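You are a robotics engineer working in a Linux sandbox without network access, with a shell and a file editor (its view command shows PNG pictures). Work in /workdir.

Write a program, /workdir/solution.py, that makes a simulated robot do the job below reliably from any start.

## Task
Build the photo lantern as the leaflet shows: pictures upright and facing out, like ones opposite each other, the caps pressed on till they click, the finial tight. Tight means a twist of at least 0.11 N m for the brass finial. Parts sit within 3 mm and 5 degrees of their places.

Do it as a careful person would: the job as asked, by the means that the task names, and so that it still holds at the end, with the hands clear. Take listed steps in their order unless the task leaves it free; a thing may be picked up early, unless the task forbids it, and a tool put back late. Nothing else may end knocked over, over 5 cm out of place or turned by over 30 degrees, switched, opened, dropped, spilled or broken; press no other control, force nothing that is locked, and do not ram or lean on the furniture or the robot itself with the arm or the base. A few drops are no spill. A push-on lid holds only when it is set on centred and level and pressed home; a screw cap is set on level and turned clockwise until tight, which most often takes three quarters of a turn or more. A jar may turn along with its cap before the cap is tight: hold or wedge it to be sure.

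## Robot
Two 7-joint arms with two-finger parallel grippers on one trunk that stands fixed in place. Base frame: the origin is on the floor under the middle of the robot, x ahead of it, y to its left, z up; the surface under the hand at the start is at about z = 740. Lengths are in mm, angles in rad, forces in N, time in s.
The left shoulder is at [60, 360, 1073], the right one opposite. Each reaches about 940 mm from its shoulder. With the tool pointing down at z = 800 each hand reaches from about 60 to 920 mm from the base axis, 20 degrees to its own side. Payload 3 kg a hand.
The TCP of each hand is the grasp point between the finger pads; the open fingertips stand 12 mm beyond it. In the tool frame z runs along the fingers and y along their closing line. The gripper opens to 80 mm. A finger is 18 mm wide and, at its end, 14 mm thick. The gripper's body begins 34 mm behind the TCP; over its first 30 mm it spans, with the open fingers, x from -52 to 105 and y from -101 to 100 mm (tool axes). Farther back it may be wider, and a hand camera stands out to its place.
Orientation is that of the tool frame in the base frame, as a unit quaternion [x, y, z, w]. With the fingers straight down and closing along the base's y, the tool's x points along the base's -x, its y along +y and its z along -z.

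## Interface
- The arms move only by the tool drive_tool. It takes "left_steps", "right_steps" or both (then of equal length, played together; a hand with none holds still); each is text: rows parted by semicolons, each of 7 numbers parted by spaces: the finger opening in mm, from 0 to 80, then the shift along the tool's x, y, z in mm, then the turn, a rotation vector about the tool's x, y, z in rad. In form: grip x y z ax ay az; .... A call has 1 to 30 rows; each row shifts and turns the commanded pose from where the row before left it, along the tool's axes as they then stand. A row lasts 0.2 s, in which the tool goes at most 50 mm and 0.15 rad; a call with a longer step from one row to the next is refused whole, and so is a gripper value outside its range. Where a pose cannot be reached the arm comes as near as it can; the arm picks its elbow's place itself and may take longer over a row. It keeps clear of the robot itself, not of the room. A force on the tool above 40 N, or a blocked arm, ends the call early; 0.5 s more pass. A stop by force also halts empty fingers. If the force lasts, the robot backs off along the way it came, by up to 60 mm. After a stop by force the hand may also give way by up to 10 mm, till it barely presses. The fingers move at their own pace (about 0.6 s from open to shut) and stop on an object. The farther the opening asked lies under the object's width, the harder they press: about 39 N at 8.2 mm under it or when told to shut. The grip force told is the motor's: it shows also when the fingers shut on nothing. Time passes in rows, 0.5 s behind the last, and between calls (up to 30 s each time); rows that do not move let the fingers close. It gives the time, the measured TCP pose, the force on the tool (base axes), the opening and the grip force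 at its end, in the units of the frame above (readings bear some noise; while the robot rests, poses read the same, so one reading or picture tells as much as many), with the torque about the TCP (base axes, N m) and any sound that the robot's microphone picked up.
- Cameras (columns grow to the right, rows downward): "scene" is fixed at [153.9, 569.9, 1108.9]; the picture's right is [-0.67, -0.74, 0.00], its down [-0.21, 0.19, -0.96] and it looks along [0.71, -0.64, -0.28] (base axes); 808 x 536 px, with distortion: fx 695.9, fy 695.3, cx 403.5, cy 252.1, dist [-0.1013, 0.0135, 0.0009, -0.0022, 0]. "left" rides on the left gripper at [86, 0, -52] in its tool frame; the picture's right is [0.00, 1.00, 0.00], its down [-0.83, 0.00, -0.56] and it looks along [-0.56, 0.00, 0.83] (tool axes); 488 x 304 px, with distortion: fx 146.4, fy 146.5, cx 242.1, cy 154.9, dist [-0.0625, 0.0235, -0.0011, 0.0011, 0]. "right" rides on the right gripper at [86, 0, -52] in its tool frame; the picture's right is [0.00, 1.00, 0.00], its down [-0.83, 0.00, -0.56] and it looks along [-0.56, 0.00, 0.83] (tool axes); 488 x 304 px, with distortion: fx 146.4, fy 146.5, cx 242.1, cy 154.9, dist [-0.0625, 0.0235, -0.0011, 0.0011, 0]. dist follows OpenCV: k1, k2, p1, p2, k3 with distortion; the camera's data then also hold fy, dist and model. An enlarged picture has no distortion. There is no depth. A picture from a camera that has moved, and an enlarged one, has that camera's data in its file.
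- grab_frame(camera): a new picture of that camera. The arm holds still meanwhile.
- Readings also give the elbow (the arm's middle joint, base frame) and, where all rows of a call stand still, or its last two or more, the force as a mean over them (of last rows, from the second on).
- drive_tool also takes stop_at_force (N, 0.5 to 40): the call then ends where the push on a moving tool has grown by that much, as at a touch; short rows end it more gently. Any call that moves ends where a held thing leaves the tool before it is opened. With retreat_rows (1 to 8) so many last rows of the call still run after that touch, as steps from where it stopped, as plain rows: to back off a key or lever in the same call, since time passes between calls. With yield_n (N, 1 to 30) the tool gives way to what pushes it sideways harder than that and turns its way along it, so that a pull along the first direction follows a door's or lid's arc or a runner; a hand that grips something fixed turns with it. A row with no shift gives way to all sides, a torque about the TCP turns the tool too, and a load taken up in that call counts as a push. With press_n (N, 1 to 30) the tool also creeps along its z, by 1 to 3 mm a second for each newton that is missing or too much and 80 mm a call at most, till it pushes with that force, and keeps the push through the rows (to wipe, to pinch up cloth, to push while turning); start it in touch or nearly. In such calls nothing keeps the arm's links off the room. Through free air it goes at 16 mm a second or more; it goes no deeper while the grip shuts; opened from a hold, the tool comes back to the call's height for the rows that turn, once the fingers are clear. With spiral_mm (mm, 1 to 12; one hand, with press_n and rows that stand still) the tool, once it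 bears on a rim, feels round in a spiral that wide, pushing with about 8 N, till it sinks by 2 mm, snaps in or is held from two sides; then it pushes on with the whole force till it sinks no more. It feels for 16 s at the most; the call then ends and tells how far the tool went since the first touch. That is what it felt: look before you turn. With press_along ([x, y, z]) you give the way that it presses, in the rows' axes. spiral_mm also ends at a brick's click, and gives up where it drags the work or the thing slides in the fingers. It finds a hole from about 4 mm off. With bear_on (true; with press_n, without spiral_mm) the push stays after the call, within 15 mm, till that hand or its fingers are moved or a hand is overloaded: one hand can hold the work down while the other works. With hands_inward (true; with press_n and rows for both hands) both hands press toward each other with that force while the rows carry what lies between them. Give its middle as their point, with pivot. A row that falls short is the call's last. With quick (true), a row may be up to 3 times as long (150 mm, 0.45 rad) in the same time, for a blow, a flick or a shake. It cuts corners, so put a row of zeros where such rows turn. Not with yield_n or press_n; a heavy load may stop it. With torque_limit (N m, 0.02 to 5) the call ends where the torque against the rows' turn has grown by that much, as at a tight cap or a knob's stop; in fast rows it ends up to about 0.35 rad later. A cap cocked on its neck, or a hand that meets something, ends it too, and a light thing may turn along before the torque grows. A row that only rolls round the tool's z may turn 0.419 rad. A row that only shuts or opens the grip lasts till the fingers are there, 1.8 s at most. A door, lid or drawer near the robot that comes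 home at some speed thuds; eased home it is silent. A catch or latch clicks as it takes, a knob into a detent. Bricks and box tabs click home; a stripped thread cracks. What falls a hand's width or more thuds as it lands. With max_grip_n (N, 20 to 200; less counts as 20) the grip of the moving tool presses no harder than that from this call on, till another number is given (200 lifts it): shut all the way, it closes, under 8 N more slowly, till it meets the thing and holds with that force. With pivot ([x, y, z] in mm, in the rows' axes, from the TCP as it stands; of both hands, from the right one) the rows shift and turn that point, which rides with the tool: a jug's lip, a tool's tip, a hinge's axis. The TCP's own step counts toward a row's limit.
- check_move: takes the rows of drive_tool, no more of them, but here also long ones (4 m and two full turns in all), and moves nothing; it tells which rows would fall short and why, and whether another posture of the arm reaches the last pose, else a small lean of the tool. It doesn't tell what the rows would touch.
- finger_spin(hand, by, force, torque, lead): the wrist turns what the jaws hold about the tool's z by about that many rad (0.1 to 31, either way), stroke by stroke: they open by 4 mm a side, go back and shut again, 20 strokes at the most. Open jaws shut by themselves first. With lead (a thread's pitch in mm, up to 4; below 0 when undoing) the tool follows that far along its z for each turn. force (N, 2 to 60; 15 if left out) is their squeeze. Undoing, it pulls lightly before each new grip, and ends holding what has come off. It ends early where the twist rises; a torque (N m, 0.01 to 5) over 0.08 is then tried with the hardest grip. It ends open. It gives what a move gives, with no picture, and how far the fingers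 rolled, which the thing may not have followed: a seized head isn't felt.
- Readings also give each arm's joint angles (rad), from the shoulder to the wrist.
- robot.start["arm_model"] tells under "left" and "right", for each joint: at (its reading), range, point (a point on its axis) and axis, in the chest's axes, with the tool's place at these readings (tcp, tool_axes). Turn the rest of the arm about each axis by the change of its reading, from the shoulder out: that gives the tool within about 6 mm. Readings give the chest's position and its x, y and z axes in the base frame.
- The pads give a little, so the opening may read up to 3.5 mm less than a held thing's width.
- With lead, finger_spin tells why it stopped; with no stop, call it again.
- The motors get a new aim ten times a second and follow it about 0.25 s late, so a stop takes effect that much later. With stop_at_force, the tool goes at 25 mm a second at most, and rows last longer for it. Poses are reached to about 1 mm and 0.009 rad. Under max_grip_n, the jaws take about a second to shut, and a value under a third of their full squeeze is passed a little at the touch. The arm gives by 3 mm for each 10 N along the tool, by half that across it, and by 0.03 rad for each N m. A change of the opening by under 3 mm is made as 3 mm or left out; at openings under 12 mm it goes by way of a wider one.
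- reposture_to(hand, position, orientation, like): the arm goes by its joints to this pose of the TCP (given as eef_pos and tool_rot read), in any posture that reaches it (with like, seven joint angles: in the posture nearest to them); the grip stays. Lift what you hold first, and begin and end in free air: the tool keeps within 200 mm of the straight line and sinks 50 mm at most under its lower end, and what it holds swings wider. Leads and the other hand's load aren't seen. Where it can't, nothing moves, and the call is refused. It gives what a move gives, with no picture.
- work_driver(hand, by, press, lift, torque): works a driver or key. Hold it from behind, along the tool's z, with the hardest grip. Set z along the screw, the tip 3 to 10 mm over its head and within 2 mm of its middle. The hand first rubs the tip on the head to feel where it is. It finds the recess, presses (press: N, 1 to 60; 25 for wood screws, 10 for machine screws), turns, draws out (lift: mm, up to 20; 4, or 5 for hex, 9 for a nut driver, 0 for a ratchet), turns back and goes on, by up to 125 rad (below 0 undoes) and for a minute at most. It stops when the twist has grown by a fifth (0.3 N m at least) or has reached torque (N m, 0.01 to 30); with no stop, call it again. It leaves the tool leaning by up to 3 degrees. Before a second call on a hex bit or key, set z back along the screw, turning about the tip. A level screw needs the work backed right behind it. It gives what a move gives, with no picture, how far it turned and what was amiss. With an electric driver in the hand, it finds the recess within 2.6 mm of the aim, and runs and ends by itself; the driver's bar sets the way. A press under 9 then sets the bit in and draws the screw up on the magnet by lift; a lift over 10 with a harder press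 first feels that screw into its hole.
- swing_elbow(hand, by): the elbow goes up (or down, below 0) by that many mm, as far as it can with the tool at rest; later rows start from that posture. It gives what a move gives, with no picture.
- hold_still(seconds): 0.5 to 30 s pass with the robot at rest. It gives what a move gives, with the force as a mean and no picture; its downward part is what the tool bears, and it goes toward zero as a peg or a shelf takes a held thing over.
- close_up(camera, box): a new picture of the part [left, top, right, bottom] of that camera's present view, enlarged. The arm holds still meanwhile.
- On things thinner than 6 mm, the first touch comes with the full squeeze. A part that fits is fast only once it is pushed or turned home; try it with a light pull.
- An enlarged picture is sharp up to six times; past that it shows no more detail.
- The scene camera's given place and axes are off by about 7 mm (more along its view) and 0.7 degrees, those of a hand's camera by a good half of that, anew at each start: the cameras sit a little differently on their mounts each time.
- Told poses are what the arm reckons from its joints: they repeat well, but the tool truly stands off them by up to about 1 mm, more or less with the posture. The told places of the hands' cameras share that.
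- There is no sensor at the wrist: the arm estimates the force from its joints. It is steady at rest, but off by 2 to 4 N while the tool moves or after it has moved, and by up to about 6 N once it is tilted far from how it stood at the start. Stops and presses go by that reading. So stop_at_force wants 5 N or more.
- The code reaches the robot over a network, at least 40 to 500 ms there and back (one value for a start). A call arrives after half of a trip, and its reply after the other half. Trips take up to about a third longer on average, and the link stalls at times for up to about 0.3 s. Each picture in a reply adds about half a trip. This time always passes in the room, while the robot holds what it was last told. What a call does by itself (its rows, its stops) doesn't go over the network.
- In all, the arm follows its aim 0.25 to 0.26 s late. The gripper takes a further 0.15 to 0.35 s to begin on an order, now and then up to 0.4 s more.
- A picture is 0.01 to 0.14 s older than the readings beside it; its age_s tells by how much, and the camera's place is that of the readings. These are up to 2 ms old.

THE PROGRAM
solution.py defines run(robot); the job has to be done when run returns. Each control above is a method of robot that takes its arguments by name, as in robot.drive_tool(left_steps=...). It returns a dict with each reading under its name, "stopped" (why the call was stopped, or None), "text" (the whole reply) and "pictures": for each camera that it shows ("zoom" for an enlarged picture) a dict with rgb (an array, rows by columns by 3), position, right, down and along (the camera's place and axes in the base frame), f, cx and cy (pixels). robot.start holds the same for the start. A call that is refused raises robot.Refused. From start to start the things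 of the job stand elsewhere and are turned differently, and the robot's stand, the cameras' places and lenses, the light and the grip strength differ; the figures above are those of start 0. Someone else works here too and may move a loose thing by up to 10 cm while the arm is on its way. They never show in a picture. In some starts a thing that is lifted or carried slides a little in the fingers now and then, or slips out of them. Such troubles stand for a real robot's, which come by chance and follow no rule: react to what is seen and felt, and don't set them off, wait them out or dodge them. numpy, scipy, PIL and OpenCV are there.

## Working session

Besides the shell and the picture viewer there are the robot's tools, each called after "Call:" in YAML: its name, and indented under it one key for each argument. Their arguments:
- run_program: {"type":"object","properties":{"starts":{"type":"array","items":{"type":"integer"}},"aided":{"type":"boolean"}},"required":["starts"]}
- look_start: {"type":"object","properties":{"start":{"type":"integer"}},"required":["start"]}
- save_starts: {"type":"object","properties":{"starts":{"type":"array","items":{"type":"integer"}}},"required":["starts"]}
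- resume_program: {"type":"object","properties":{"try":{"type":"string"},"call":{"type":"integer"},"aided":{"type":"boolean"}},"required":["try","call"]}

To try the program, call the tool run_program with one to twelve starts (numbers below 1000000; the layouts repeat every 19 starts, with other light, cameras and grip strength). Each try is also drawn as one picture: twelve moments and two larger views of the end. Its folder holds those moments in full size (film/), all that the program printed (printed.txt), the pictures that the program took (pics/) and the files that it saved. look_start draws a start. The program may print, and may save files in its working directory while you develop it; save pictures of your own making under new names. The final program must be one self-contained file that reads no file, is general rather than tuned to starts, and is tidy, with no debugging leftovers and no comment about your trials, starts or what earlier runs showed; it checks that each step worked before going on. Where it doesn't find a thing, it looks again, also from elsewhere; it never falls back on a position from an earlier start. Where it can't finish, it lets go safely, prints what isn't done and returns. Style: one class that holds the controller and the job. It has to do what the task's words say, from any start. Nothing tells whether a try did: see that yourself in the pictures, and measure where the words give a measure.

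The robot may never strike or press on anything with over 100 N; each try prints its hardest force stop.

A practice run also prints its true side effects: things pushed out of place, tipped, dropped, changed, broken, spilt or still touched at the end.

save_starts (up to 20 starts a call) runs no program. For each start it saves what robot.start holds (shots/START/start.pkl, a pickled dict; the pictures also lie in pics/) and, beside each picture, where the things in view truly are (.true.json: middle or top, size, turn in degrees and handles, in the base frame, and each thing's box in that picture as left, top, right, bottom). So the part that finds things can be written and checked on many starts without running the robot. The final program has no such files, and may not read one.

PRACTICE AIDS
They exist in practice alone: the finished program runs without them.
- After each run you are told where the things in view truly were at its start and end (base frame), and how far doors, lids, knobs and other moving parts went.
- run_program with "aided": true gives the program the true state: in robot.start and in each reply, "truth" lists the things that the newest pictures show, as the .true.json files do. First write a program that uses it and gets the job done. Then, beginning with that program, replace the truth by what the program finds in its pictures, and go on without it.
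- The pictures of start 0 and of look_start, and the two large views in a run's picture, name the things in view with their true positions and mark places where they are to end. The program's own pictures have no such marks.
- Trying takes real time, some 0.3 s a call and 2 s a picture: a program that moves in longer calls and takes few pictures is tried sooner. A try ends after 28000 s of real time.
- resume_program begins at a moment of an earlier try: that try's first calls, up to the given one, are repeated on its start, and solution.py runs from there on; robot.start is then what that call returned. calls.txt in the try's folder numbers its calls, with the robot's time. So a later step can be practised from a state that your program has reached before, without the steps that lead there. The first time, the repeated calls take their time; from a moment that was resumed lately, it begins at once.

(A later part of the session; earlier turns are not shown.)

```bash
cd /workdir/dev && sed -n 471,900p p5_job.py
```

```text
    def make_out_pane(self, guess, views):
        """Try the guess and the rack's slots; else it may lie any way: search for it by colour. None if none fits."""
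        kind, at = guess.kind, middle_of(guess)
        for view in views:
            free = unmasked(view, self.all_of("leaflet", "light", "tube", *PANES))
            maps = colours(view.rgb / self.greys[view.camera])
            view.maps = {name: cv2.GaussianBlur(share * free, (0, 0), 2) for name, share in maps.items()}
        slots = [rack.T @ slot for rack, slot in self.free_slots(guess) if math.dist((rack.T @ slot)[:2, 3], at[:2]) < 50]
        rough, best = search_pane(kind, views, at, self.table), (None, 0.55)
        for T in [guess.T, *slots[::2], rough, spun(kind, rough, (math.pi / 2, 0, 0))]:
            for reach in (10, 3) if best[1] < 0.75 else ():
                T, support = self.locate(item(kind, T), views, reach, 0.12, min(reach, 6), lean=0.1, unseen=50)
                best = max(best, (T, support), key=lambda found: found[1])
        return None if best[0] is None else item(*tell_pane(item(kind, (self.handled or guess).T), best[0], views))

    def free_slots(self, thing):
        """The rack's slots that no other pane takes up, as (rack, slot)."""
        others = [middle_of(other) for other in self.all_of(*PANES) if other is not thing]
        return [(rack, slot) for rack in self.all_of("rack") for slot in SLOTS
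                if all(math.dist(place(rack.T @ slot, MIDDLES["pane"]), at) > 60 for at in others)]

    def make_out(self, guess, views):
        """Try the guess, the ways that a thing rests on the table or a holder, then propped up; None if none fits."""
        def fit(T, reach, rise):
            return self.locate(item(kind, T), views, reach, 0.2, rise, lean=0.1, unseen=50)

        kind, at = guess.kind, middle_of(guess)
        best = max((None, 0.52), fit(fit(guess.T, 10, 2)[0], 3, 3), key=lambda found: found[1])
        for floors, leans in (((0, 12), RESTS[kind][1]), ((0,), (12, 25, 45, 65, 78))):
            fits = [fit(upright(*at[:2], self.table + floor, yaw * DEG) @ resting(kind, lean), 16, 2)
                    for floor, lean in itertools.product(floors, leans) if best[1] < 0.68
                    for yaw in range(0, 360 if lean % 180 else 90 if KIT[kind].folds <= 4 else 1, 22)]
            for rough in sorted(fits, key=lambda found: -found[1])[:4]:
                closer = fit(rough[0], 8, 8)
                best = max(best, fit(closer[0], 3, 3), closer, rough, key=lambda found: found[1])
        return None if best[0] is None else item(kind, best[0])

    def seek(self, kind):
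        """Look closely at a kind's doubtful things, and search the bench for its missing ones."""
        doubtful = [thing for thing in self.loose(kind) if thing.doubtful]
        self.things = [thing for thing in self.things if all(thing is not other for other in doubtful)]
        for thing in doubtful:
            self.examine(thing)
        tried = []
        for attempt in range(3):
            if not self.missing(kind):
                return
            plans = self.survey(attempt, [thing for thing in self.things if thing.kind not in HOLDERS])
            places = [(score, T @ resting(kind, lean)) for lean in RESTS[kind][1]
                      for score, T in propose(plans, kind, 3, fallen_look(kind, lean))]
            for _, T in sorted(places, key=lambda found: -found[0]):
                guess = item(kind, T)
                fresh = all(math.dist(middle_of(guess)[:2], at) > 16 for at in tried) and not self.behind_leaflet(T)
                if self.missing(kind) and fresh and len(tried) < 2 * attempt + 2:
                    tried.append(middle_of(guess)[:2])
                    self.examine(guess)

    def all_of(self, *kinds):
        return [thing for thing in self.things if thing.kind in kinds]

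    def loose(self, *kinds):
        return [thing for thing in self.lying_about() if thing.kind in kinds and thing.seat is None]

    def standing(self, kind):
        return [thing for thing in self.loose(kind) if not has_fallen(thing)]

    def built(self):
        return [thing for thing in self.things if thing.seat is not None]

    def missing(self, kind):
        return max(KIT[kind].count - len(self.all_of(kind)), 0)

    # ------------------------------------------------------------ learning how the cameras sit

    def calibrate_on_fingers(self, hand):
        sightings = []
        for opening in (40, 80):
            self.set_grip(hand, opening)
            self.call("hold_still", seconds=0.5)
            for side in (1, -1):
                view = self.snap(hand.name, place(self.tool(hand), (0, side * (opening / 2 + 5), 0)), 26)
                sightings.append(sighting(view, finger_marks(view.opening), view.tool, [("mount", view.told, -1)]))
        values = {"mount": np.zeros(6)}
        for s in sightings:
            s.view.T = s.view.told
        vote(sightings, values, "mount", {0: (12.8, 0.8), 1: (12.8, 0.8), 2: (19.5, 1.5)}, 22)
        refine(sightings, values, {"mount": MOUNT_SPREAD}, (2, 1.5, 1, 0.6))
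        if self.judge(sightings, values) < 0.7:
            raise Setback(f"the {hand.name} camera does not show the fingers")
        self.mounts[hand.name] = values["mount"]
        return sightings

    def calibrate_on_base(self, hand, sightings):
        """Views of the base from four sides tell how the camera is turned on its mount."""
        self.park(self.other(hand))
        values, spreads = {"mount": self.mounts[hand.name].copy(), "base": np.zeros(6)}, {"mount": MOUNT_SPREAD}
        spreads["base"] = np.array([3, 3, 3, 0, 0, 0.02])
        sightings, base = list(sightings), self.base.T
        for n, (x, y, yaw, tilt) in enumerate([(-100, 0, 0, 28), (-70, -20, 50, 10), (-40, 30, 0, 0), (-30, 70, -85, 5)]):
            at = base[:3, 3] + (x, y * hand.side, 225)
            self.travel(hand, self.drawn_in(hand, tool_pose(at, yaw * hand.side * DEG, tilt * DEG)))
            views = [self.snap_thing(hand.name, self.base, 4), self.snap(hand.name, base[:3, 3] + 64 * UP, 45)]
            T, support = self.locate(self.base, views, 6, 0.04)
            if support < 0.75 or gap(T, base)[0] > (4 if n else 9):
                raise Setback("the base has moved")
            base = self.base.T = T if n == 0 else base
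            values[n], spreads[n] = np.zeros(6), POSE_SPREAD
            for view in views:
                view.T = view.told
                moves = [("base", base, 1), (n, pose(view.tool[:3, 3]), -1), ("mount", view.told, -1)]
                sightings.append(sighting(view, SHAPES["base"], base, moves, view.hands))
        refine(sightings, values, spreads, (3, 2, 1.5, 1, 0.8))
        self.judge(sightings[-2:], values)
        self.mounts[hand.name] = values["mount"]
        self.base.T = base @ pose(values["base"][:3], values["base"][3:])
        self.table = self.base.T[2, 3]

    def calibrate_scene(self):
        views = [self.snap_thing("scene", self.base, 30)]
        values = {"mount": np.zeros(6)}
        sightings = [self.sight(view, self.base, [("mount", view.told, -1)]) for view in views]
        vote(sightings, values, "mount", {0: (32, 0.8), 1: (32, 0.8)}, 45)
        refine(sightings, values, {"mount": SCENE_SPREAD}, (4, 3, 2, 1.5, 1, 0.7))
        self.mounts["scene"] = values["mount"]
        self.scene_helps = self.judge(sightings, values) > 0.55

    def get_ready(self):
        """Calibrate what cameras still need it, then find the kit."""
        fresh = [hand for hand in self.hands if not hand.calibrated]
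        for hand in fresh:
            self.travel(hand, tool_pose((620, 190 * hand.side, self.table + 290), tilt=12 * DEG))
        fingers = {hand.name: self.calibrate_on_fingers(hand) for hand in fresh}
        if fresh:
            self.find_leaflet(self.find_base())
        for hand in fresh[::-1]:
            self.calibrate_on_base(hand, fingers[hand.name])
            hand.calibrated = True
        self.take_stock()
        if not self.scene_helps and not self.built():
            self.park(self.hands[0])
            self.calibrate_scene()

    # ------------------------------------------------------------ choosing a hand and a grip

    @staticmethod
    def nearness(T, opening, things):
        """How near the hand comes to these things on its way straight down to T."""
        back = inv(T)
        points = [place(back @ thing.T, SKINS[thing.kind]) for thing in things
                  if np.linalg.norm(thing.T[:3, 3] - T[:3, 3]) < (700 if thing.kind == "leaflet" else 330)]
        points = np.vstack(points + [np.zeros((0, 3))])
        near = np.abs(points[:, :2] - (28, 0)) < (100 + 130 * abs(T[2, 0]), 122)
        return box_distance(hand_boxes(opening), points[near.all(axis=1) & (points[:, 2] < 32)], -T[2, :3])

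    def clearance(self, T, opening, things):
        """The same, also to the table, the wall on the right and what lies at the bench's left end."""
        x, y, z = place(T, hand_corners(opening)).T
        room = min(z.min() - self.table + 2, y.min() - WORK_Y[0], np.maximum(WORK_Y[1] - y, z - self.table - 90).min())
        return min(room, self.nearness(T, opening, things)) if room > 0 else room

    def strain(self, hand, T, rise):
        """How awkward a tool pose is for the arm, with the way straight up from it; infinite out of reach."""
        stretch = max(self.stretch(hand, raised(T, h)) for h in (0, rise))
        twist = abs(self.twist(hand, T)[1]) / DEG
        if stretch > FULL_STRETCH or twist > 152 or T[2, 2] > -0.45:
            return math.inf
        bend = self.bend(hand, T) / DEG
        cost = (max(stretch - 685, 0) / 14) ** 2 + (max(twist - 90, 0) / 45) ** 2 + (max(bend - 12, 0) / 8) ** 2
        return cost + (stretch + twist) / 400 if bend < 30 else math.inf

    def easiest_of(self, hand, ways, opening, things, rise):
        """The least awkward of some (cost, tool pose) that keeps clear of things, as (effort, tool pose)."""
        best = (math.inf, None)
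        for cost, tool in sorted(((cost + self.strain(hand, tool, rise), tool) for cost, tool in ways),
                                 key=lambda way: way[0]):
            if cost >= best[0]:
                break
            room = self.clearance(tool, opening, things)
            cost += max(9 - room, 0) ** 2 / 16 if room > 1 else math.inf
            cost += 8 * sum((np.abs(tool - T) < (0.13, 0.13, 0.13, 8)).all() for T in self.failed)
            if cost < best[0]:
                best = (cost, tool)
        return best

    def easiest(self, hand, thing, T, grip, rise, leans=(0,)):
        """The least awkward of the like ways to put the tool to a thing at T."""
        kit = KIT[thing.kind]
        things = [other for other in self.things
                  if other is not thing and not (thing is self.base and other.seat is not None)]
        ways = [(abs(lean) * 0.6, T @ pose(turn=(0, 0, 2 * math.pi * k / kit.folds)) @ grip @ pose(turn=(lean * DEG, 0, 0)))
                for lean, k in itertools.product(leans, range(kit.folds))]
        return self.easiest_of(hand, ways, kit.width + kit.spare, things, rise)

    def plan(self, things, goals, spots=None):
        """For each goal and thing, the best free hand and grip to take the thing and put it there."""
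        kit = KIT[things[0].kind]
        spots = spots or kit.spots
        leans = range(-18, 19) if things[0].kind in PANES else (0,)
        plans = [[Record(cost=math.inf) for _ in things] for _ in goals]
        for tilt in sorted(range(-kit.tilt, kit.tilt + 1, 5), key=abs):
            for hand, yaw, spot in itertools.product(self.hands, kit.yaws, spots):
                cost = (tilt / 20) ** 2 + (0.5 if spot != spots[0] else 0)
                grip = raised(tool_pose(spot, yaw * DEG, tilt * DEG), kit.height + finger_depth(tilt) - FINGER_TIP)
                taking = functools.cache(lambda i: self.easiest(hand, things[i], things[i].T, grip, 30, leans))
                for goal, row in zip(goals, plans):
                    if hand.load or cost + 3 >= max(plan.cost for plan in row):
                        continue
                    effort, put = self.easiest(hand, things[0], goal, grip, kit.entry + 10)
                    for i, thing in enumerate(things):
                        if cost + effort + 1.5 < row[i].cost and cost + effort + taking(i)[0] < row[i].cost:
                            row[i] = make_plan(cost + effort + taking(i)[0], hand, thing, taking(i)[1], put, grip)
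        return plans

    def handle(self, thing, goal, spots=None):
        plan = self.plan([thing], [goal], spots)[0][0]
        if plan.cost == math.inf:
            raise Setback(f"no grip reaches the {thing.kind}")
        return plan

    def free_seats(self, kind):
        """The sets of seats that the loose things of a kind may still go to."""
        built = self.built()
        if kind not in PANES:
            return [[seat for seat in KIT[kind].seats
                     if not any(thing.kind == kind and gap(thing.seat, seat)[0] < 1 for thing in built)]]
        sets = []
        for pair in (SIDES[0::2], SIDES[1::2]):
            there = {i: thing.kind for thing in built if thing.kind in PANES
                     for i, seat in enumerate(pair) if gap(thing.seat, seat)[0] < 1}
            if set(there.values()) <= {kind} and len(there) == sum(thing.kind == kind for thing in built):
                sets.append([seat for i, seat in enumerate(pair) if i not in there])
        return sets

    def share_out(self, kind, seats):
        """Plans that pair the loose things of a kind with these seats: as many as can be, at the least effort."""
        loose = self.standing(kind)
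        if not loose:
            raise Setback(f"no standing {kind} is to be seen")
        plans = self.plan(loose, [self.base.T @ seat for seat in seats])
        for seat, row in zip(seats, plans):
            for plan in row:
                plan.host, plan.seat, plan.cost = self.base, seat, min(plan.cost, OUT_OF_REACH)
        return [plans[i][k] for i, k in zip(*linear_sum_assignment([[plan.cost for plan in row] for row in plans]))]

    def allot(self, kind):
        """The least effort to build in what is loose of a kind, with the plans for that."""
        options = []
        for n, seats in enumerate(self.free_seats(kind)):
            plans = self.share_out(kind, seats)
            later = []
            if kind == "dog" and len(seats) == 2 and self.standing("hills"):
                later = self.share_out("hills", SIDES[1 - n::2])
            options.append((sum(plan.cost for plan in plans + later) + 6 * n, plans + later))
        return min(options, key=lambda option: option[0])

    def choose(self, kind):
        """The plan for the next thing of a kind, once all are within reach: the far seats come first."""
        effort, plans = self.allot(kind)
        if max(plan.cost for plan in plans) > AWKWARD and self.draw_in(kind, effort):
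            effort, plans = self.allot(kind)
        plans = [plan for plan in plans if plan.cost < OUT_OF_REACH and plan.thing.kind == kind]
        if not plans:
            raise Setback(f"no grip reaches the {kind}")
        return max(plans, key=lambda plan: (self.base.T @ plan.seat)[0, 3])

    # ------------------------------------------------------------ taking a part

    def follow(self, plan, views, reach):
        """Look at the thing that is to be taken; gives the tool pose that takes it."""
        thing, before = plan.thing, plan.thing.T @ plan.take
        views.append(self.snap_thing(plan.hand.name, thing, reach + 4))
        T, support = self.locate(thing, views, reach, 0.015 * reach, blind=None)
        if support is None:
            return before
        if support < 0.5:
            thing.doubtful = True
            raise Setback(f"the {thing.kind} is not where it was")
        if thing.kind in PANES and not plan.edgewise:
            top = place(T, (0, 0, KIT[thing.kind].height))
            T = upright(*top[:2], T[2, 3], yaw_of(T))
        self.shift_thing(thing, T)
        return T @ plan.take

    def reach_for(self, plan):
        """Put the open fingers round a thing, looking at it on the way."""
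        hand, thing = plan.hand, plan.thing
        self.park(self.other(hand))
        self.handled, hand.grip = thing, plan.opening
        goal, views = thing.T @ plan.take, []
        if thing.kind in PANES and not plan.edgewise:
            self.travel(hand, pose(-80 * thing.T[:3, 0]) @ goal)
            goal = self.follow(plan, views, 8)
        self.travel(hand, goal)
        goal = self.follow(plan, views, 4 if views else 8)
        over = place(thing.T, SKINS[thing.kind])[:, 2].max() - goal[2, 3] + 22
        stopped = self.go(hand, [raised(goal, max(over, 12))], 30)
        if not stopped:
            goal = self.follow(plan, views, 4)
            stopped = self.straddle(plan, goal) if plan.edgewise else self.go(hand, [goal], 12, stop_at_force=9)
        if stopped or gap(self.tool(hand), goal)[0] > (7 if plan.edgewise else 4):
            raise Setback(f"the hand does not get down to the {thing.kind}")

    def straddle(self, plan, goal):
        """A pane is nearly as wide as the open fingers: one goes down first and nudges it, then the other.

        Tells whether they were stopped short.
        """
        hand, T, across = plan.hand, plan.thing.T, goal[:3, 1]
        normal = -np.sign(T[:3, 0] @ goal[:3, 2]) * T[:3, 0]
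        hinge = goal[:3, 3] + 40 * across - normal * (normal @ (goal - T)[:3, 3])
        path = [pose(hinge + aside * across - depth * normal, roll * np.cross(normal, across)) @ pose(-hinge) @ goal
                for aside, depth, roll in ((3, -6, 0.06), (3, 1.9, 0.06), (-1.3, 1.9, 0.06), (-1.2, 1.9, 0), (-1.2, 5, 0))]
        if not self.go(hand, path[:1], 12, stop_at_force=9):
            self.go(hand, path[1:], 1.2, stop_at_force=7)
        depth = normal @ (goal - self.tool(hand))[:3, 3]
        plan.hold = pose(depth * normal @ goal[:3, :3]) @ inv(plan.grip)
        return depth < 1 or gap(self.tool(hand), goal)[1] > 0.035

    def grasp(self, plan):
        """Close the fingers on a thing; a grip that fails is shunned in later plans."""
        self.failed.append(plan.thing.T @ plan.take)
        self.reach_for(plan)
        self.set_grip(plan.hand, 0)
        if not self.grips(plan):
            plan.thing.doubtful = True
            raise Setback(f"the fingers missed the {plan.thing.kind}")
        self.failed.pop()

    def take(self, plan):
        hand = plan.hand
        self.grasp(plan)
        hand.load, hand.hold, hand.plan = plan.thing, plan.hold, plan
        if self.go(hand, [raised(hand.aim, 20)], 5):
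            raise Setback(f"the {plan.thing.kind} does not come up")

    def let_go(self, plan):
        hand = plan.hand
        hand.load = None
        self.set_grip(hand, KIT[plan.thing.kind].width + 10 if plan.host is self.base else plan.opening)
        self.go(hand, [raised(hand.aim, 30)], 15)

    # ------------------------------------------------------------ drawing near what is out of reach

    def free_shifts(self, movers, distance):
        """The shifts of this length toward the robot that some things can make without meeting others."""
        def footprint(things):
            points = np.vstack([place(thing.T, SKINS[thing.kind]) for thing in things])
            return points[points[:, 2] < self.table + 30, :2]

        own = footprint(movers)
        others = KDTree(footprint([thing for thing in self.lying_about() if all(thing is not m for m in movers)]))
        room = min(6.0, others.query(own)[0].min() - 0.5)
        shifts = [distance * np.array([math.cos(a), math.sin(a), 0]) for a in np.arange(120, 241, 30) * DEG]
        return [shift for shift in shifts
                if all(others.query(own + s * shift[:2])[0].min() >= room for s in np.linspace(0.1, 1, 10))]

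    def effort_if(self, kind, movers, shift):
        """The effort for a kind of part if some things stood shifted."""
        poses = [thing.T for thing in movers]
        for thing in movers:
            thing.T = pose(shift) @ thing.T
        effort = self.allot(kind)[0]
        for thing, T in zip(movers, poses):
            thing.T = T
        return effort

    def drag(self, movers, shift):
        """Pull things along the bench by the first of them: the base by a rod, a holder by a part that stands in it."""
        thing = movers[0]
        rod = [(*max(CORNERS, key=lambda at: thing.T[:3, :2] @ at @ shift), 0)]
        plan = self.handle(thing, pose(shift) @ thing.T, rod if thing is self.base else None)
        self.grasp(plan)
        self.go(plan.hand, [pose(shift) @ plan.hand.aim], 4, stop_at_force=25)
        self.let_go(plan)
        for mover in movers:
            mover.T = pose(shift) @ mover.T

    def draw_in(self, kind, effort):
        """Pull a kind's holder or else the base a little nearer, if that eases the reach; tells whether it did."""
        groups = {}
        shoulder = self.nearest_hand(middle_of(self.standing(kind)[0])).shoulder
        for holder, kinds in HOLDERS.items():
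            if kind in kinds and holder not in self.drawn:
                held = [thing for kind in kinds for thing in self.standing(kind)]
                hardest = max(held, key=lambda thing: math.dist(thing.T[:3, 3], shoulder))
                groups[holder] = sorted(held, key=lambda thing: gap(thing.T, hardest.T)[0] or math.inf)
                groups[holder] += self.all_of(holder)
        if effort > OUT_OF_REACH - 1 and all(thing.seat is None for thing in self.all_of("frame")):
            groups["base"] = [self.base] + self.built()
        best = (effort - 4, None, None)
        for distance in (22, 40, 70, 105):
            for name, movers in groups.items():
                if distance <= 40 or name == "base" and best[0] > OUT_OF_REACH - 9:
                    for shift in self.free_shifts(movers, distance):
                        cost = self.effort_if(kind, movers, shift) + 0.1 * distance + 3 * (name == "base")
                        best = min(best, (cost, name, shift), key=lambda option: option[0])
        _, name, shift = best
        if name:
            self.drag(groups[name], shift)
            self.drawn.add(name)
            self.take_stock()
        return bool(name)

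    # ------------------------------------------------------------ setting up what has fallen over

    def free_spots(self, hand, thing):
        """Three places on the table, handy for this arm, with most room round them."""
        spots = np.array([(x, y * hand.side) for x in range(620, 741, 20) for y in range(-140, 361, 20)], float)
        room, size = np.full(len(spots), 120.0), np.linalg.norm(np.ptp(SKINS[thing.kind], axis=0)) / 2
        for other in self.things:
            if other is not thing:
                points = place(other.T, SKINS[other.kind])
                away = KDTree(points[:, :2]).query(spots)[0]
                room = np.minimum(room, (away > size) * away * (1 if points[:, 2].max() > self.table + 40 else 1.7))
        merit = np.where(room > 45, room - 0.08 * np.linalg.norm(spots - (660, 220 * hand.side), axis=1), -np.inf)
        best = []
        while len(best) < 3 and merit.max() > -np.inf:
            best.append(spots[merit.argmax()])
            merit[np.linalg.norm(spots - best[-1], axis=1) < 60] = -np.inf
        return best

    @staticmethod
    def over_floor(at, floor, yaw, tilt):
        """The tool at a place, or as much over it as the fingers need; yaw and tilt in degrees."""
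        return tool_pose((*at[:2], max(at[2], floor + finger_depth(tilt) + 1.5)), yaw * DEG, tilt * DEG)

    def ways_to_set_up(self, thing):
        """Ways to take a fallen thing and to tilt the tool afterwards, as (cost, tool pose, opening, later tilts).

        Taken across its axis, it is turned toward upright: so far that it drops on its foot, or else onto
```

```bash
cd /workdir/dev && sed -n 901,1300p p5_job.py
```

```text
        its side. Where it lies too close to something for that, it is taken askew and only moved.
        """
        kit, tilts = KIT[thing.kind], range(-60, 61, 5)
        width, floor = np.ptp(SKINS[thing.kind][:, 1]), place(thing.T, SKINS[thing.kind])[:, 2].min()
        ends = [thing.T] + [thing.T @ pose(2 * MIDDLES[thing.kind], (math.pi, 0, 0))] * (thing.kind in TWO_ENDED)
        for T, skew, tilt in itertools.product(ends, range(0, 360, 15), tilts):
            lean, yaw = lean_of(T) / DEG, math.atan2(T[1, 2], T[0, 2]) / DEG + skew
            if skew % 180 == 0 or lean > 170:
                left = {last: abs(lean + (last - tilt) * (1 if skew == 180 else -1)) for last in tilts}
                later = {last: left[last] / 4 if left[last] <= kit.topple else 25 + abs(left[last] - 90) / 2
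                         for last in tilts}
                take = self.over_floor(place(T, (0, 0, kit.waist)), floor, yaw, tilt)
                yield (tilt / 40) ** 2, take, min(80.0, width + kit.spare), later
            if T is thing.T and tilt % 10 == 0 and abs(wrap(skew, 180)) <= kit.skew:
                take = self.over_floor(place(T, (0, 0, SKINS[thing.kind][:, 2].mean())), floor, yaw, tilt)
                for short in (0, 5):
                    cost = (tilt / 40) ** 2 + 40 + abs(wrap(skew, 90)) / 5 + 2 * short
                    yield cost, take @ pose((0, 0, -short)), min(80.0, 1.4 * width + 10), {tilt: 0}

    def plan_setting_up(self, thing):
        """The best plan to take a fallen thing to a free spot."""
        others = [other for other in self.things if other is not thing]
        ways, best = sorted(self.ways_to_set_up(thing), key=lambda way: way[0]), Record(cost=math.inf)
        for hand in self.hands:
            spots = self.free_spots(hand, thing)

            @functools.cache
            def putting(height, tilt, opening):
                puts = [(n + (tilt / 40) ** 2, self.over_floor((*spot, self.table + height), self.table, yaw, tilt))
                        for n, spot in enumerate(spots) for yaw in range(0, 360, 30)]
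                return self.easiest_of(hand, puts, opening, others, 30)

            for cost, take, opening, later in ways:
                if cost + 3 < best.cost:
                    cost = self.easiest_of(hand, [(cost, take)], opening, self.things, 30)[0]
                grip = inv(thing.T) @ take
                for tilt in sorted(later, key=later.get):
                    if cost + later[tilt] + 1.5 < best.cost:
                        under = place(tool_pose((0, 0, 0), 0, tilt * DEG) @ inv(grip), SKINS[thing.kind])[:, 2].min()
                        effort, put = putting(round(-under), tilt, opening)
                        if cost + later[tilt] + effort < best.cost:
                            best = make_plan(cost + later[tilt] + effort, hand, thing, take, put, grip)
                            best.origin, best.opening, best.widths = put @ best.hold, opening, (5, opening - 2)
        if best.cost == math.inf:
            raise Setback(f"no grip reaches the fallen {thing.kind}")
        return best

    def plan_for_pane(self, thing):
        """The best plan to take a fallen pane by its side edges and stand it in the rack.

        Where no grip allows that, it is laid on a free spot so that the next grip will.
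        """
        others = [other for other in self.things if other is not thing]
        best, slots = Record(cost=math.inf), self.free_slots(thing)

        def edge_grip(face, end, height, tilt):
            on_face = pose((1.2 * face, 0, height), (0, face * math.pi / 2, 0)) @ upright(0, 0, 0, (face * end > 0) * math.pi)
            return on_face @ tool_pose((0, 0, finger_depth(tilt)), 0, tilt * DEG)

        @functools.cache
        def lying(face):
            """Handy poses on the table with this face up, and the effort to take it from there."""
            flat = spun(thing.kind, pose(-MIDDLES[thing.kind]), (0, -face * math.pi / 2, 0))
            poses = [upright(*spot, self.table + 1.2, yaw * DEG) @ flat
                     for spot in self.free_spots(self.hands[0], thing) for yaw in range(0, 360, 15)]
            again = [self.easiest_of(self.hands[0], [(30, T @ edge_grip(face, 1, 76, -50))], 84, others, 30)[0] for T in poses]
            return [(cost, T) for cost, T in zip(again, poses) if cost < math.inf]

        shapes = itertools.product(self.hands, (1, -1), (1, -1), (76, 60, 43, 26, 10), range(-50, 26, 5))
        for hand, face, end, height, tilt in shapes:
            grip = edge_grip(face, end, height, tilt)
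            cost = (tilt / 40) ** 2 + abs(height - 43) / 40
            cost, take = self.easiest_of(hand, [(cost, thing.T @ grip)], 84, others, 30)
            goals = [(0, rack.T @ slot, rack, slot) for rack, slot in slots if height > 43]
            if cost + 30 < best.cost:
                goals += [(extra, T, None, None) for extra, T in lying(face)]
            for extra, T, host, seat in goals:
                if cost + extra + 1.5 < best.cost:
                    effort, put = self.easiest_of(hand, [(cost + extra, T @ grip)], 80, others, 30)
                    if effort < best.cost:
                        best = make_plan(effort, hand, thing, take, put, grip)
                        best.host, best.seat, best.entry, best.origin = host, seat, GROOVE, thing.T if host else T
                        best.edgewise, best.opening, best.widths = True, 80.0, (74, 79.4)
        if best.cost == math.inf:
            raise Setback(f"no grip reaches the fallen {thing.kind}")
        return best

    def set_up(self, thing):
        """Take a fallen thing one move toward standing, and look at it anew."""
        plan = self.plan_for_pane(thing) if thing.kind in PANES else self.plan_setting_up(thing)
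        self.take(plan)
        if plan.host:
            self.insert(plan)
            thing.doubtful = True
            self.let_go(plan)
        else:
            self.set_down(plan)
        self.seek(thing.kind)

    def set_down(self, plan):
        """Set the load down at the plan's origin, by touch."""
        hand = plan.hand
        goal = plan.origin @ plan.take @ inv(plan.grip) @ inv(hand.hold)
        self.travel(hand, goal)
        self.go(hand, [raised(goal, 14)], 20)
        self.go(hand, [raised(goal, -1.5)], 2, stop_at_force=7)
        plan.thing.doubtful = True
        self.let_go(plan)

    # ------------------------------------------------------------ seating a part

    def measure(self, plan, reach, enough):
        """Measure a part and the lantern together; gives how well the pictures bear the part out.

        The part is sought where it should be and, unless the support for that is enough, more widely.
        """
        hand, thing, base = plan.hand, plan.thing, plan.host.T
        if hand.load:
            frame, spans = self.tool(hand), {0: (12, 0.6), 2: (14, 0.7), 4: (0.2, 0.012)}
            tight, wide = np.array([0.7, 0.3, 0.7, 0.004, 0.006, 0.004]), np.array([6, 0.5, 8, 0.01, 0.1, 0.01])
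            thing.T = frame @ plan.hold
        else:
            frame, spans = thing.T, {2: (12, 0.7)}
            tight, wide = np.array([0.7, 0.7, 0.7, 0.004, 0.004, 0.01]), np.array([1, 1, 8, 0.03, 0.03, 0.02])
        views = [self.snap_thing(hand.name, thing, 6), self.snap_thing(hand.name, plan.host, 5)]
        mouth = raised(base @ plan.seat, plan.entry)
        if hand.load and thing.T[2, 3] > mouth[2, 3]:
            foot = SKINS[thing.kind][SKINS[thing.kind][:, 2] < 12]
            views.append(self.snap(hand.name, [place(T, foot) for T in (mouth, thing.T)], 8))
        onlookers = ["scene"] * self.scene_helps + [self.other(hand).name] * (thing.kind in PANES or not self.scene_helps)
        views += [self.snap_thing(camera, seen, 8) for camera in onlookers for seen in (thing, plan.host)]
        hosts = [plan.host] + [other for other in self.all_of("frame", "roof") if other.fast]
        spreads = dict(base=np.array([reach, reach, 0.6, 0.001, 0.001, 0.004 * reach]), part=tight)
        spreads.update({camera: np.array([1.5, 1.5, 1.5, 0.001, 0.001, 0.002]) for camera in onlookers})
        spreads.update({host.kind: np.array([0.5, 0.5, 0.4, 0.002, 0.002, 0.01]) for host in hosts[1:]})
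        values = {name: np.zeros(6) for name in spreads}
        of_part, of_base = [], []
        for view in views:
            drift = [(view.camera, base, 1)] if view.camera in onlookers else []
            of_part.append(self.sight(view, thing, [("part", frame, 1)] + drift))
            for host in hosts:
                own = [] if host is plan.host else [(host.kind, host.T, 1)]
                of_base.append(self.sight(view, host, own + [("base", base, 1)] + drift))
        near = [s for s in of_base if s.view.camera == hand.name]
        if reach > 3:
            vote(near, values, "base", {0: (reach, 0.6), 1: (reach, 0.6), 5: (0.008 * reach, 0.01)}, 2 * reach)
        refine(of_base, values, spreads, (2.5, 1.6))
        refine(of_part + of_base, values, spreads, (2, 1.4, 1, 0.7))
        self.judge(of_part + of_base, values)
        if max(support_of(near), support_of(of_base)) < (0.5 if reach > 3 else 0.25):
            raise Setback(f"the {plan.host.kind} is not where it was")
        support, slid = support_of(of_part, blind=0.5), None
        if support < enough:
            trial = dict(values, part=np.zeros(6))
            vote(of_part, trial, "part", spans, 28)
            refine(of_part + of_base, trial, dict(spreads, part=wide), (2, 1.4, 1, 0.7))
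            self.judge(of_part + of_base, trial)
            if support_of(of_part) > max(support + 0.06, 0.6) and sum(s.count for s in of_part) > 60:
                values, support, slid = trial, support_of(of_part), True
        for host, s in zip(hosts, near):
            self.shift_thing(host, moved(s, values))
        thing.T = moved(of_part[0], values)
        if hand.load:
            hand.hold = inv(frame) @ thing.T
            plan.hold = hand.hold if slid else plan.hold
        return support

    def seated(self, plan, T):
        """The pose of a part in its seat that lies nearest in turn to T."""
        seat = plan.host.T @ plan.seat
        for host in self.all_of({"roof": "frame", "finial": "roof"}.get(plan.thing.kind)):
            seat = host.T @ inv(host.seat) @ plan.seat
        folds, turn = KIT[plan.thing.kind].folds, yaw_of(inv(seat) @ T)
        return seat @ pose(turn=(0, 0, turn - wrap(turn, 2 * math.pi / folds) * (folds <= 4)))

    def seat_goal(self, plan):
        """The tool pose that has the load in its seat."""
        return self.seated(plan, plan.put @ plan.hand.hold) @ inv(plan.hand.hold)

    def off_seat(self, plan, T):
        """How far a part at T is beside its seat, over it, and turned from it."""
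        seat = self.seated(plan, T)
        away = T[:3, 3] - seat[:3, 3]
        return math.hypot(*away[:2]), float(away[2]), gap(T, seat)[1]

    def line_up(self, plan):
        """Bring the load just over its seat, till the cameras show it in line."""
        hand, thing = plan.hand, plan.thing
        self.travel(hand, raised(self.seat_goal(plan), plan.entry + 6))
        if self.measure(plan, 7, 0.95) < 0.35:
            raise Setback(f"the {thing.kind} is not in the fingers as it should be")
        if self.off_seat(plan, thing.T)[1] > plan.entry + 35:
            self.go(hand, [raised(self.seat_goal(plan), plan.entry + 20)], 25)
        for height in (6, 5, 4, 4):
            if self.go(hand, [raised(self.seat_goal(plan), plan.entry + height)], 20, stop_at_force=9):
                raise Setback(f"the {thing.kind} met something over its seat")
            self.drive(hand, [STILL])
            self.measure(plan, 3, 0.8)
            beside, _, angle = self.off_seat(plan, hand.aim @ hand.hold)
            if beside < 0.45 and angle < 0.008:
                break

    def lower(self, plan, feel):
        """Let the load down into its seat, with feel also feeling round for it; tells whether it is there."""
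        hand, thing, kit = plan.hand, plan.thing, KIT[plan.thing.kind]
        goal = self.seat_goal(plan)
        legs = [(plan.entry + 3, 5)] + [(plan.entry - 6, 1.5), (7, 5)] * (plan.entry > 30) + [(-1.5, 1.5)]
        for force in (7, 10):
            for height, step in legs:
                if hand.aim[2, 3] > goal[2, 3] + height - 2 and self.go(hand, [raised(goal, height)], step,
                                                                        stop_at_force=force):
                    break
            if self.off_seat(plan, thing.T)[1] < kit.rest:
                break
            if feel and force == 7 and self.off_seat(plan, thing.T)[1] > plan.entry - 8:
                self.press(hand, 9, 5, spiral_mm=2.5)
                goal = pose((*(hand.aim - goal)[:2, 3], 0)) @ goal
        felt = self.off_seat(plan, thing.T)[1]
        if felt > kit.rest + 8:
            return False
        self.drive(hand, [STILL])
        self.measure(plan, 2, 0.5 if felt < kit.rest else 0.95)
        beside, over, _ = self.off_seat(plan, thing.T)
        return beside < 3 and over < kit.rest + 1

    def insert(self, plan):
        for attempt in range(3):
            self.line_up(plan)
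            self.heard = ""
            if self.lower(plan, feel=attempt > 0):
                return
        raise Setback(f"the {plan.thing.kind} does not go in")

    def leave_in_seat(self, plan):
        """Take a part to be in its seat till a look tells otherwise."""
        thing = plan.thing
        thing.T = self.seated(plan, plan.put @ plan.hand.hold)
        thing.seat = plan.seat @ pose(turn=(0, 0, yaw_of(inv(self.base.T @ plan.seat) @ thing.T)))

    def confirm(self, plan, reach):
        """How far over its seat a part shows that the hand has left; infinite if askew, None if it isn't there."""
        thing = plan.thing
        thing.T = self.seated(plan, thing.T)
        if self.measure(plan, reach, 0.5) < 0.3:
            return None
        beside, over, _ = self.off_seat(plan, thing.T)
        if beside > 3 or lean_of(thing.T) > 5 * DEG:
            return math.inf
        if thing.kind not in ("frame", "roof"):
            thing.T = raised(self.seated(plan, thing.T), over)
        return over

    # ------------------------------------------------------------ making fast

    def click_on(self, plan):
        """Press a cap home with the shut fingertips; tells whether it was heard to click."""
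        hand, thing = plan.hand, plan.thing
        if "snap" not in self.heard:
            self.set_grip(hand, 0)
            top = pose(place(thing.T, (0, 0, CAP_TOP)))
            top[:3, :3] = hand.aim[:3, :3]
            top = top @ pose((0, 0, -FINGER_TIP))
            self.go(hand, [raised(top, 6)])
            self.go(hand, [raised(top, -5)], 1.5, stop_at_force=7)
            self.press(hand, 29, 10)
            if "snap" not in self.heard:
                self.go(hand, [raised(hand.aim, -14)], 0.7, stop_at_force=36 - self.read(hand, "wrist_force")[2])
            self.go(hand, [raised(top, 25)], 15)
        return "snap" in self.heard

    def screw_on(self, hand):
        """Spin the finial down till the twist rises, and once more to be sure; tells whether it is tight."""
        tight = False
        for _ in range(8):
            reply = self.call("finger_spin", hand=hand.name, by=1.0 if tight else 20, lead=1.0, force=18, torque=0.18)
            self.forget_aim(hand)
            was_tight, tight = tight, "torque asked for" in str(reply["stopped"])
            if was_tight and tight:
                return True
        return False

    # ------------------------------------------------------------ the steps

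    def put_in(self, plan):
        self.insert(plan)
        plan.hand.load = None
        self.leave_in_seat(plan)
        self.finish(plan)

    def finish(self, plan):
        """With the fingers round a seated part: make it fast, leave it and check it."""
        hand, thing = plan.hand, plan.thing
        tight = thing.kind != "finial" or self.screw_on(hand)
        self.let_go(plan)
        over = self.confirm(plan, 2)
        if over is None or over > 3:
            raise Setback(f"the {thing.kind} does not sit in its seat")
        thing.fast = self.click_on(plan) if thing.kind == "cap" else tight
        if not thing.fast:
            raise Setback(f"the {thing.kind} is not fast")

    def revisit(self, thing):
        """Look again at a part that was left in or near its seat, and do what it still needs."""
        plan = self.handle(thing, thing.T)
        plan.host, plan.seat, self.heard = self.base, thing.seat, ""
        self.park(self.other(plan.hand))
        plan.hand.grip = 60.0
        self.travel(plan.hand, thing.T @ plan.take)
        over = self.confirm(plan, 5)
        if over is None:
            thing.seat = None
            raise Setback(f"the {thing.kind} is not in the lantern")
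        if over > max(KIT[thing.kind].rest, 3):
            self.take(plan)
            thing.seat = None
            self.put_in(plan)
        elif thing.kind in ("cap", "finial"):
            self.reach_for(plan)
            self.finish(plan)
        else:
            thing.fast = True

    def advance(self, kind):
        """Get one more part of a kind built in, going on from wherever it was left."""
        for hand in self.hands:
            if hand.load:
                return self.carry_on(hand.plan)
        for thing in self.all_of(kind):
            if thing.seat is not None and not thing.fast:
                return self.revisit(thing)
        self.seek(kind)
        for _ in range(5):
            if self.loose(kind) and not self.standing(kind):
                self.set_up(self.loose(kind)[0])
        if kind == "frame" and self.standing("finial") and self.allot("finial")[0] >= OUT_OF_REACH:
            self.draw_in("finial", OUT_OF_REACH)
        plan = self.choose(kind)
        self.take(plan)
        return self.put_in(plan)

    def carry_on(self, plan):
        """Seat a part that is still in the hand, or set it down if the grip no longer suits."""
        hand, thing = plan.hand, plan.thing
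        self.park(self.other(hand))
        put = None
        if plan.host is self.base:
            _, put = self.easiest(hand, thing, self.base.T @ plan.seat, inv(hand.hold), KIT[thing.kind].entry + 10)
        if put is None:
            self.set_down(plan)
            raise Setback(f"the {thing.kind} had to be set down")
        plan.put = put
        self.put_in(plan)

    def back_off(self):
        """Take both hands straight up out of whatever went wrong."""
        for hand in self.hands:
            self.forget_aim(hand)
            if not hand.load and self.read(hand, "grip_force") > 5:
                self.set_grip(hand, self.read(hand, "width") + 8)
            top = self.lifted(hand, hand.aim)
            if gap(hand.aim, top)[0] > 1:
                self.go(hand, [raised(hand.aim, min(20, gap(hand.aim, top)[0]))], 5)
                self.go(hand, [top], 20)

    def lacking(self, kind):
        return KIT[kind].count - sum(thing.fast for thing in self.all_of(kind))

    def build(self):
        """Step by step through the leaflet; after a setback look at the bench anew and go on."""
        ready, setbacks = False, []
        while any(map(self.lacking, STEPS)) and len(setbacks) < 12 and max(map(setbacks.count, setbacks), default=0) < 5:
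            try:
                if not ready:
                    self.back_off()
                    self.get_ready()
                self.advance(next(kind for kind in STEPS if self.lacking(kind)))
                ready, setbacks = True, []
            except Setback as setback:
                self.report(f"Setback: {setback}.")
                ready, setbacks = False, setbacks + [str(setback)]
        self.leave()

    def leave(self):
        """Let go safely, take the hands clear and tell what is not done."""
        with contextlib.suppress(Setback):
            self.back_off()
        for hand in self.hands:
            with contextlib.suppress(Setback):
                if hand.load:
                    self.set_down(hand.plan)
                self.park(hand)
        left = [f"{self.lacking(kind)} {kind}" for kind in STEPS if self.lacking(kind)]
        self.report("Not built in: " + ", ".join(left) + "." if left else "The lantern is built.")

    def report(self, text):
        print(text)


def run(robot):
    LanternBuilder(robot).build()
```

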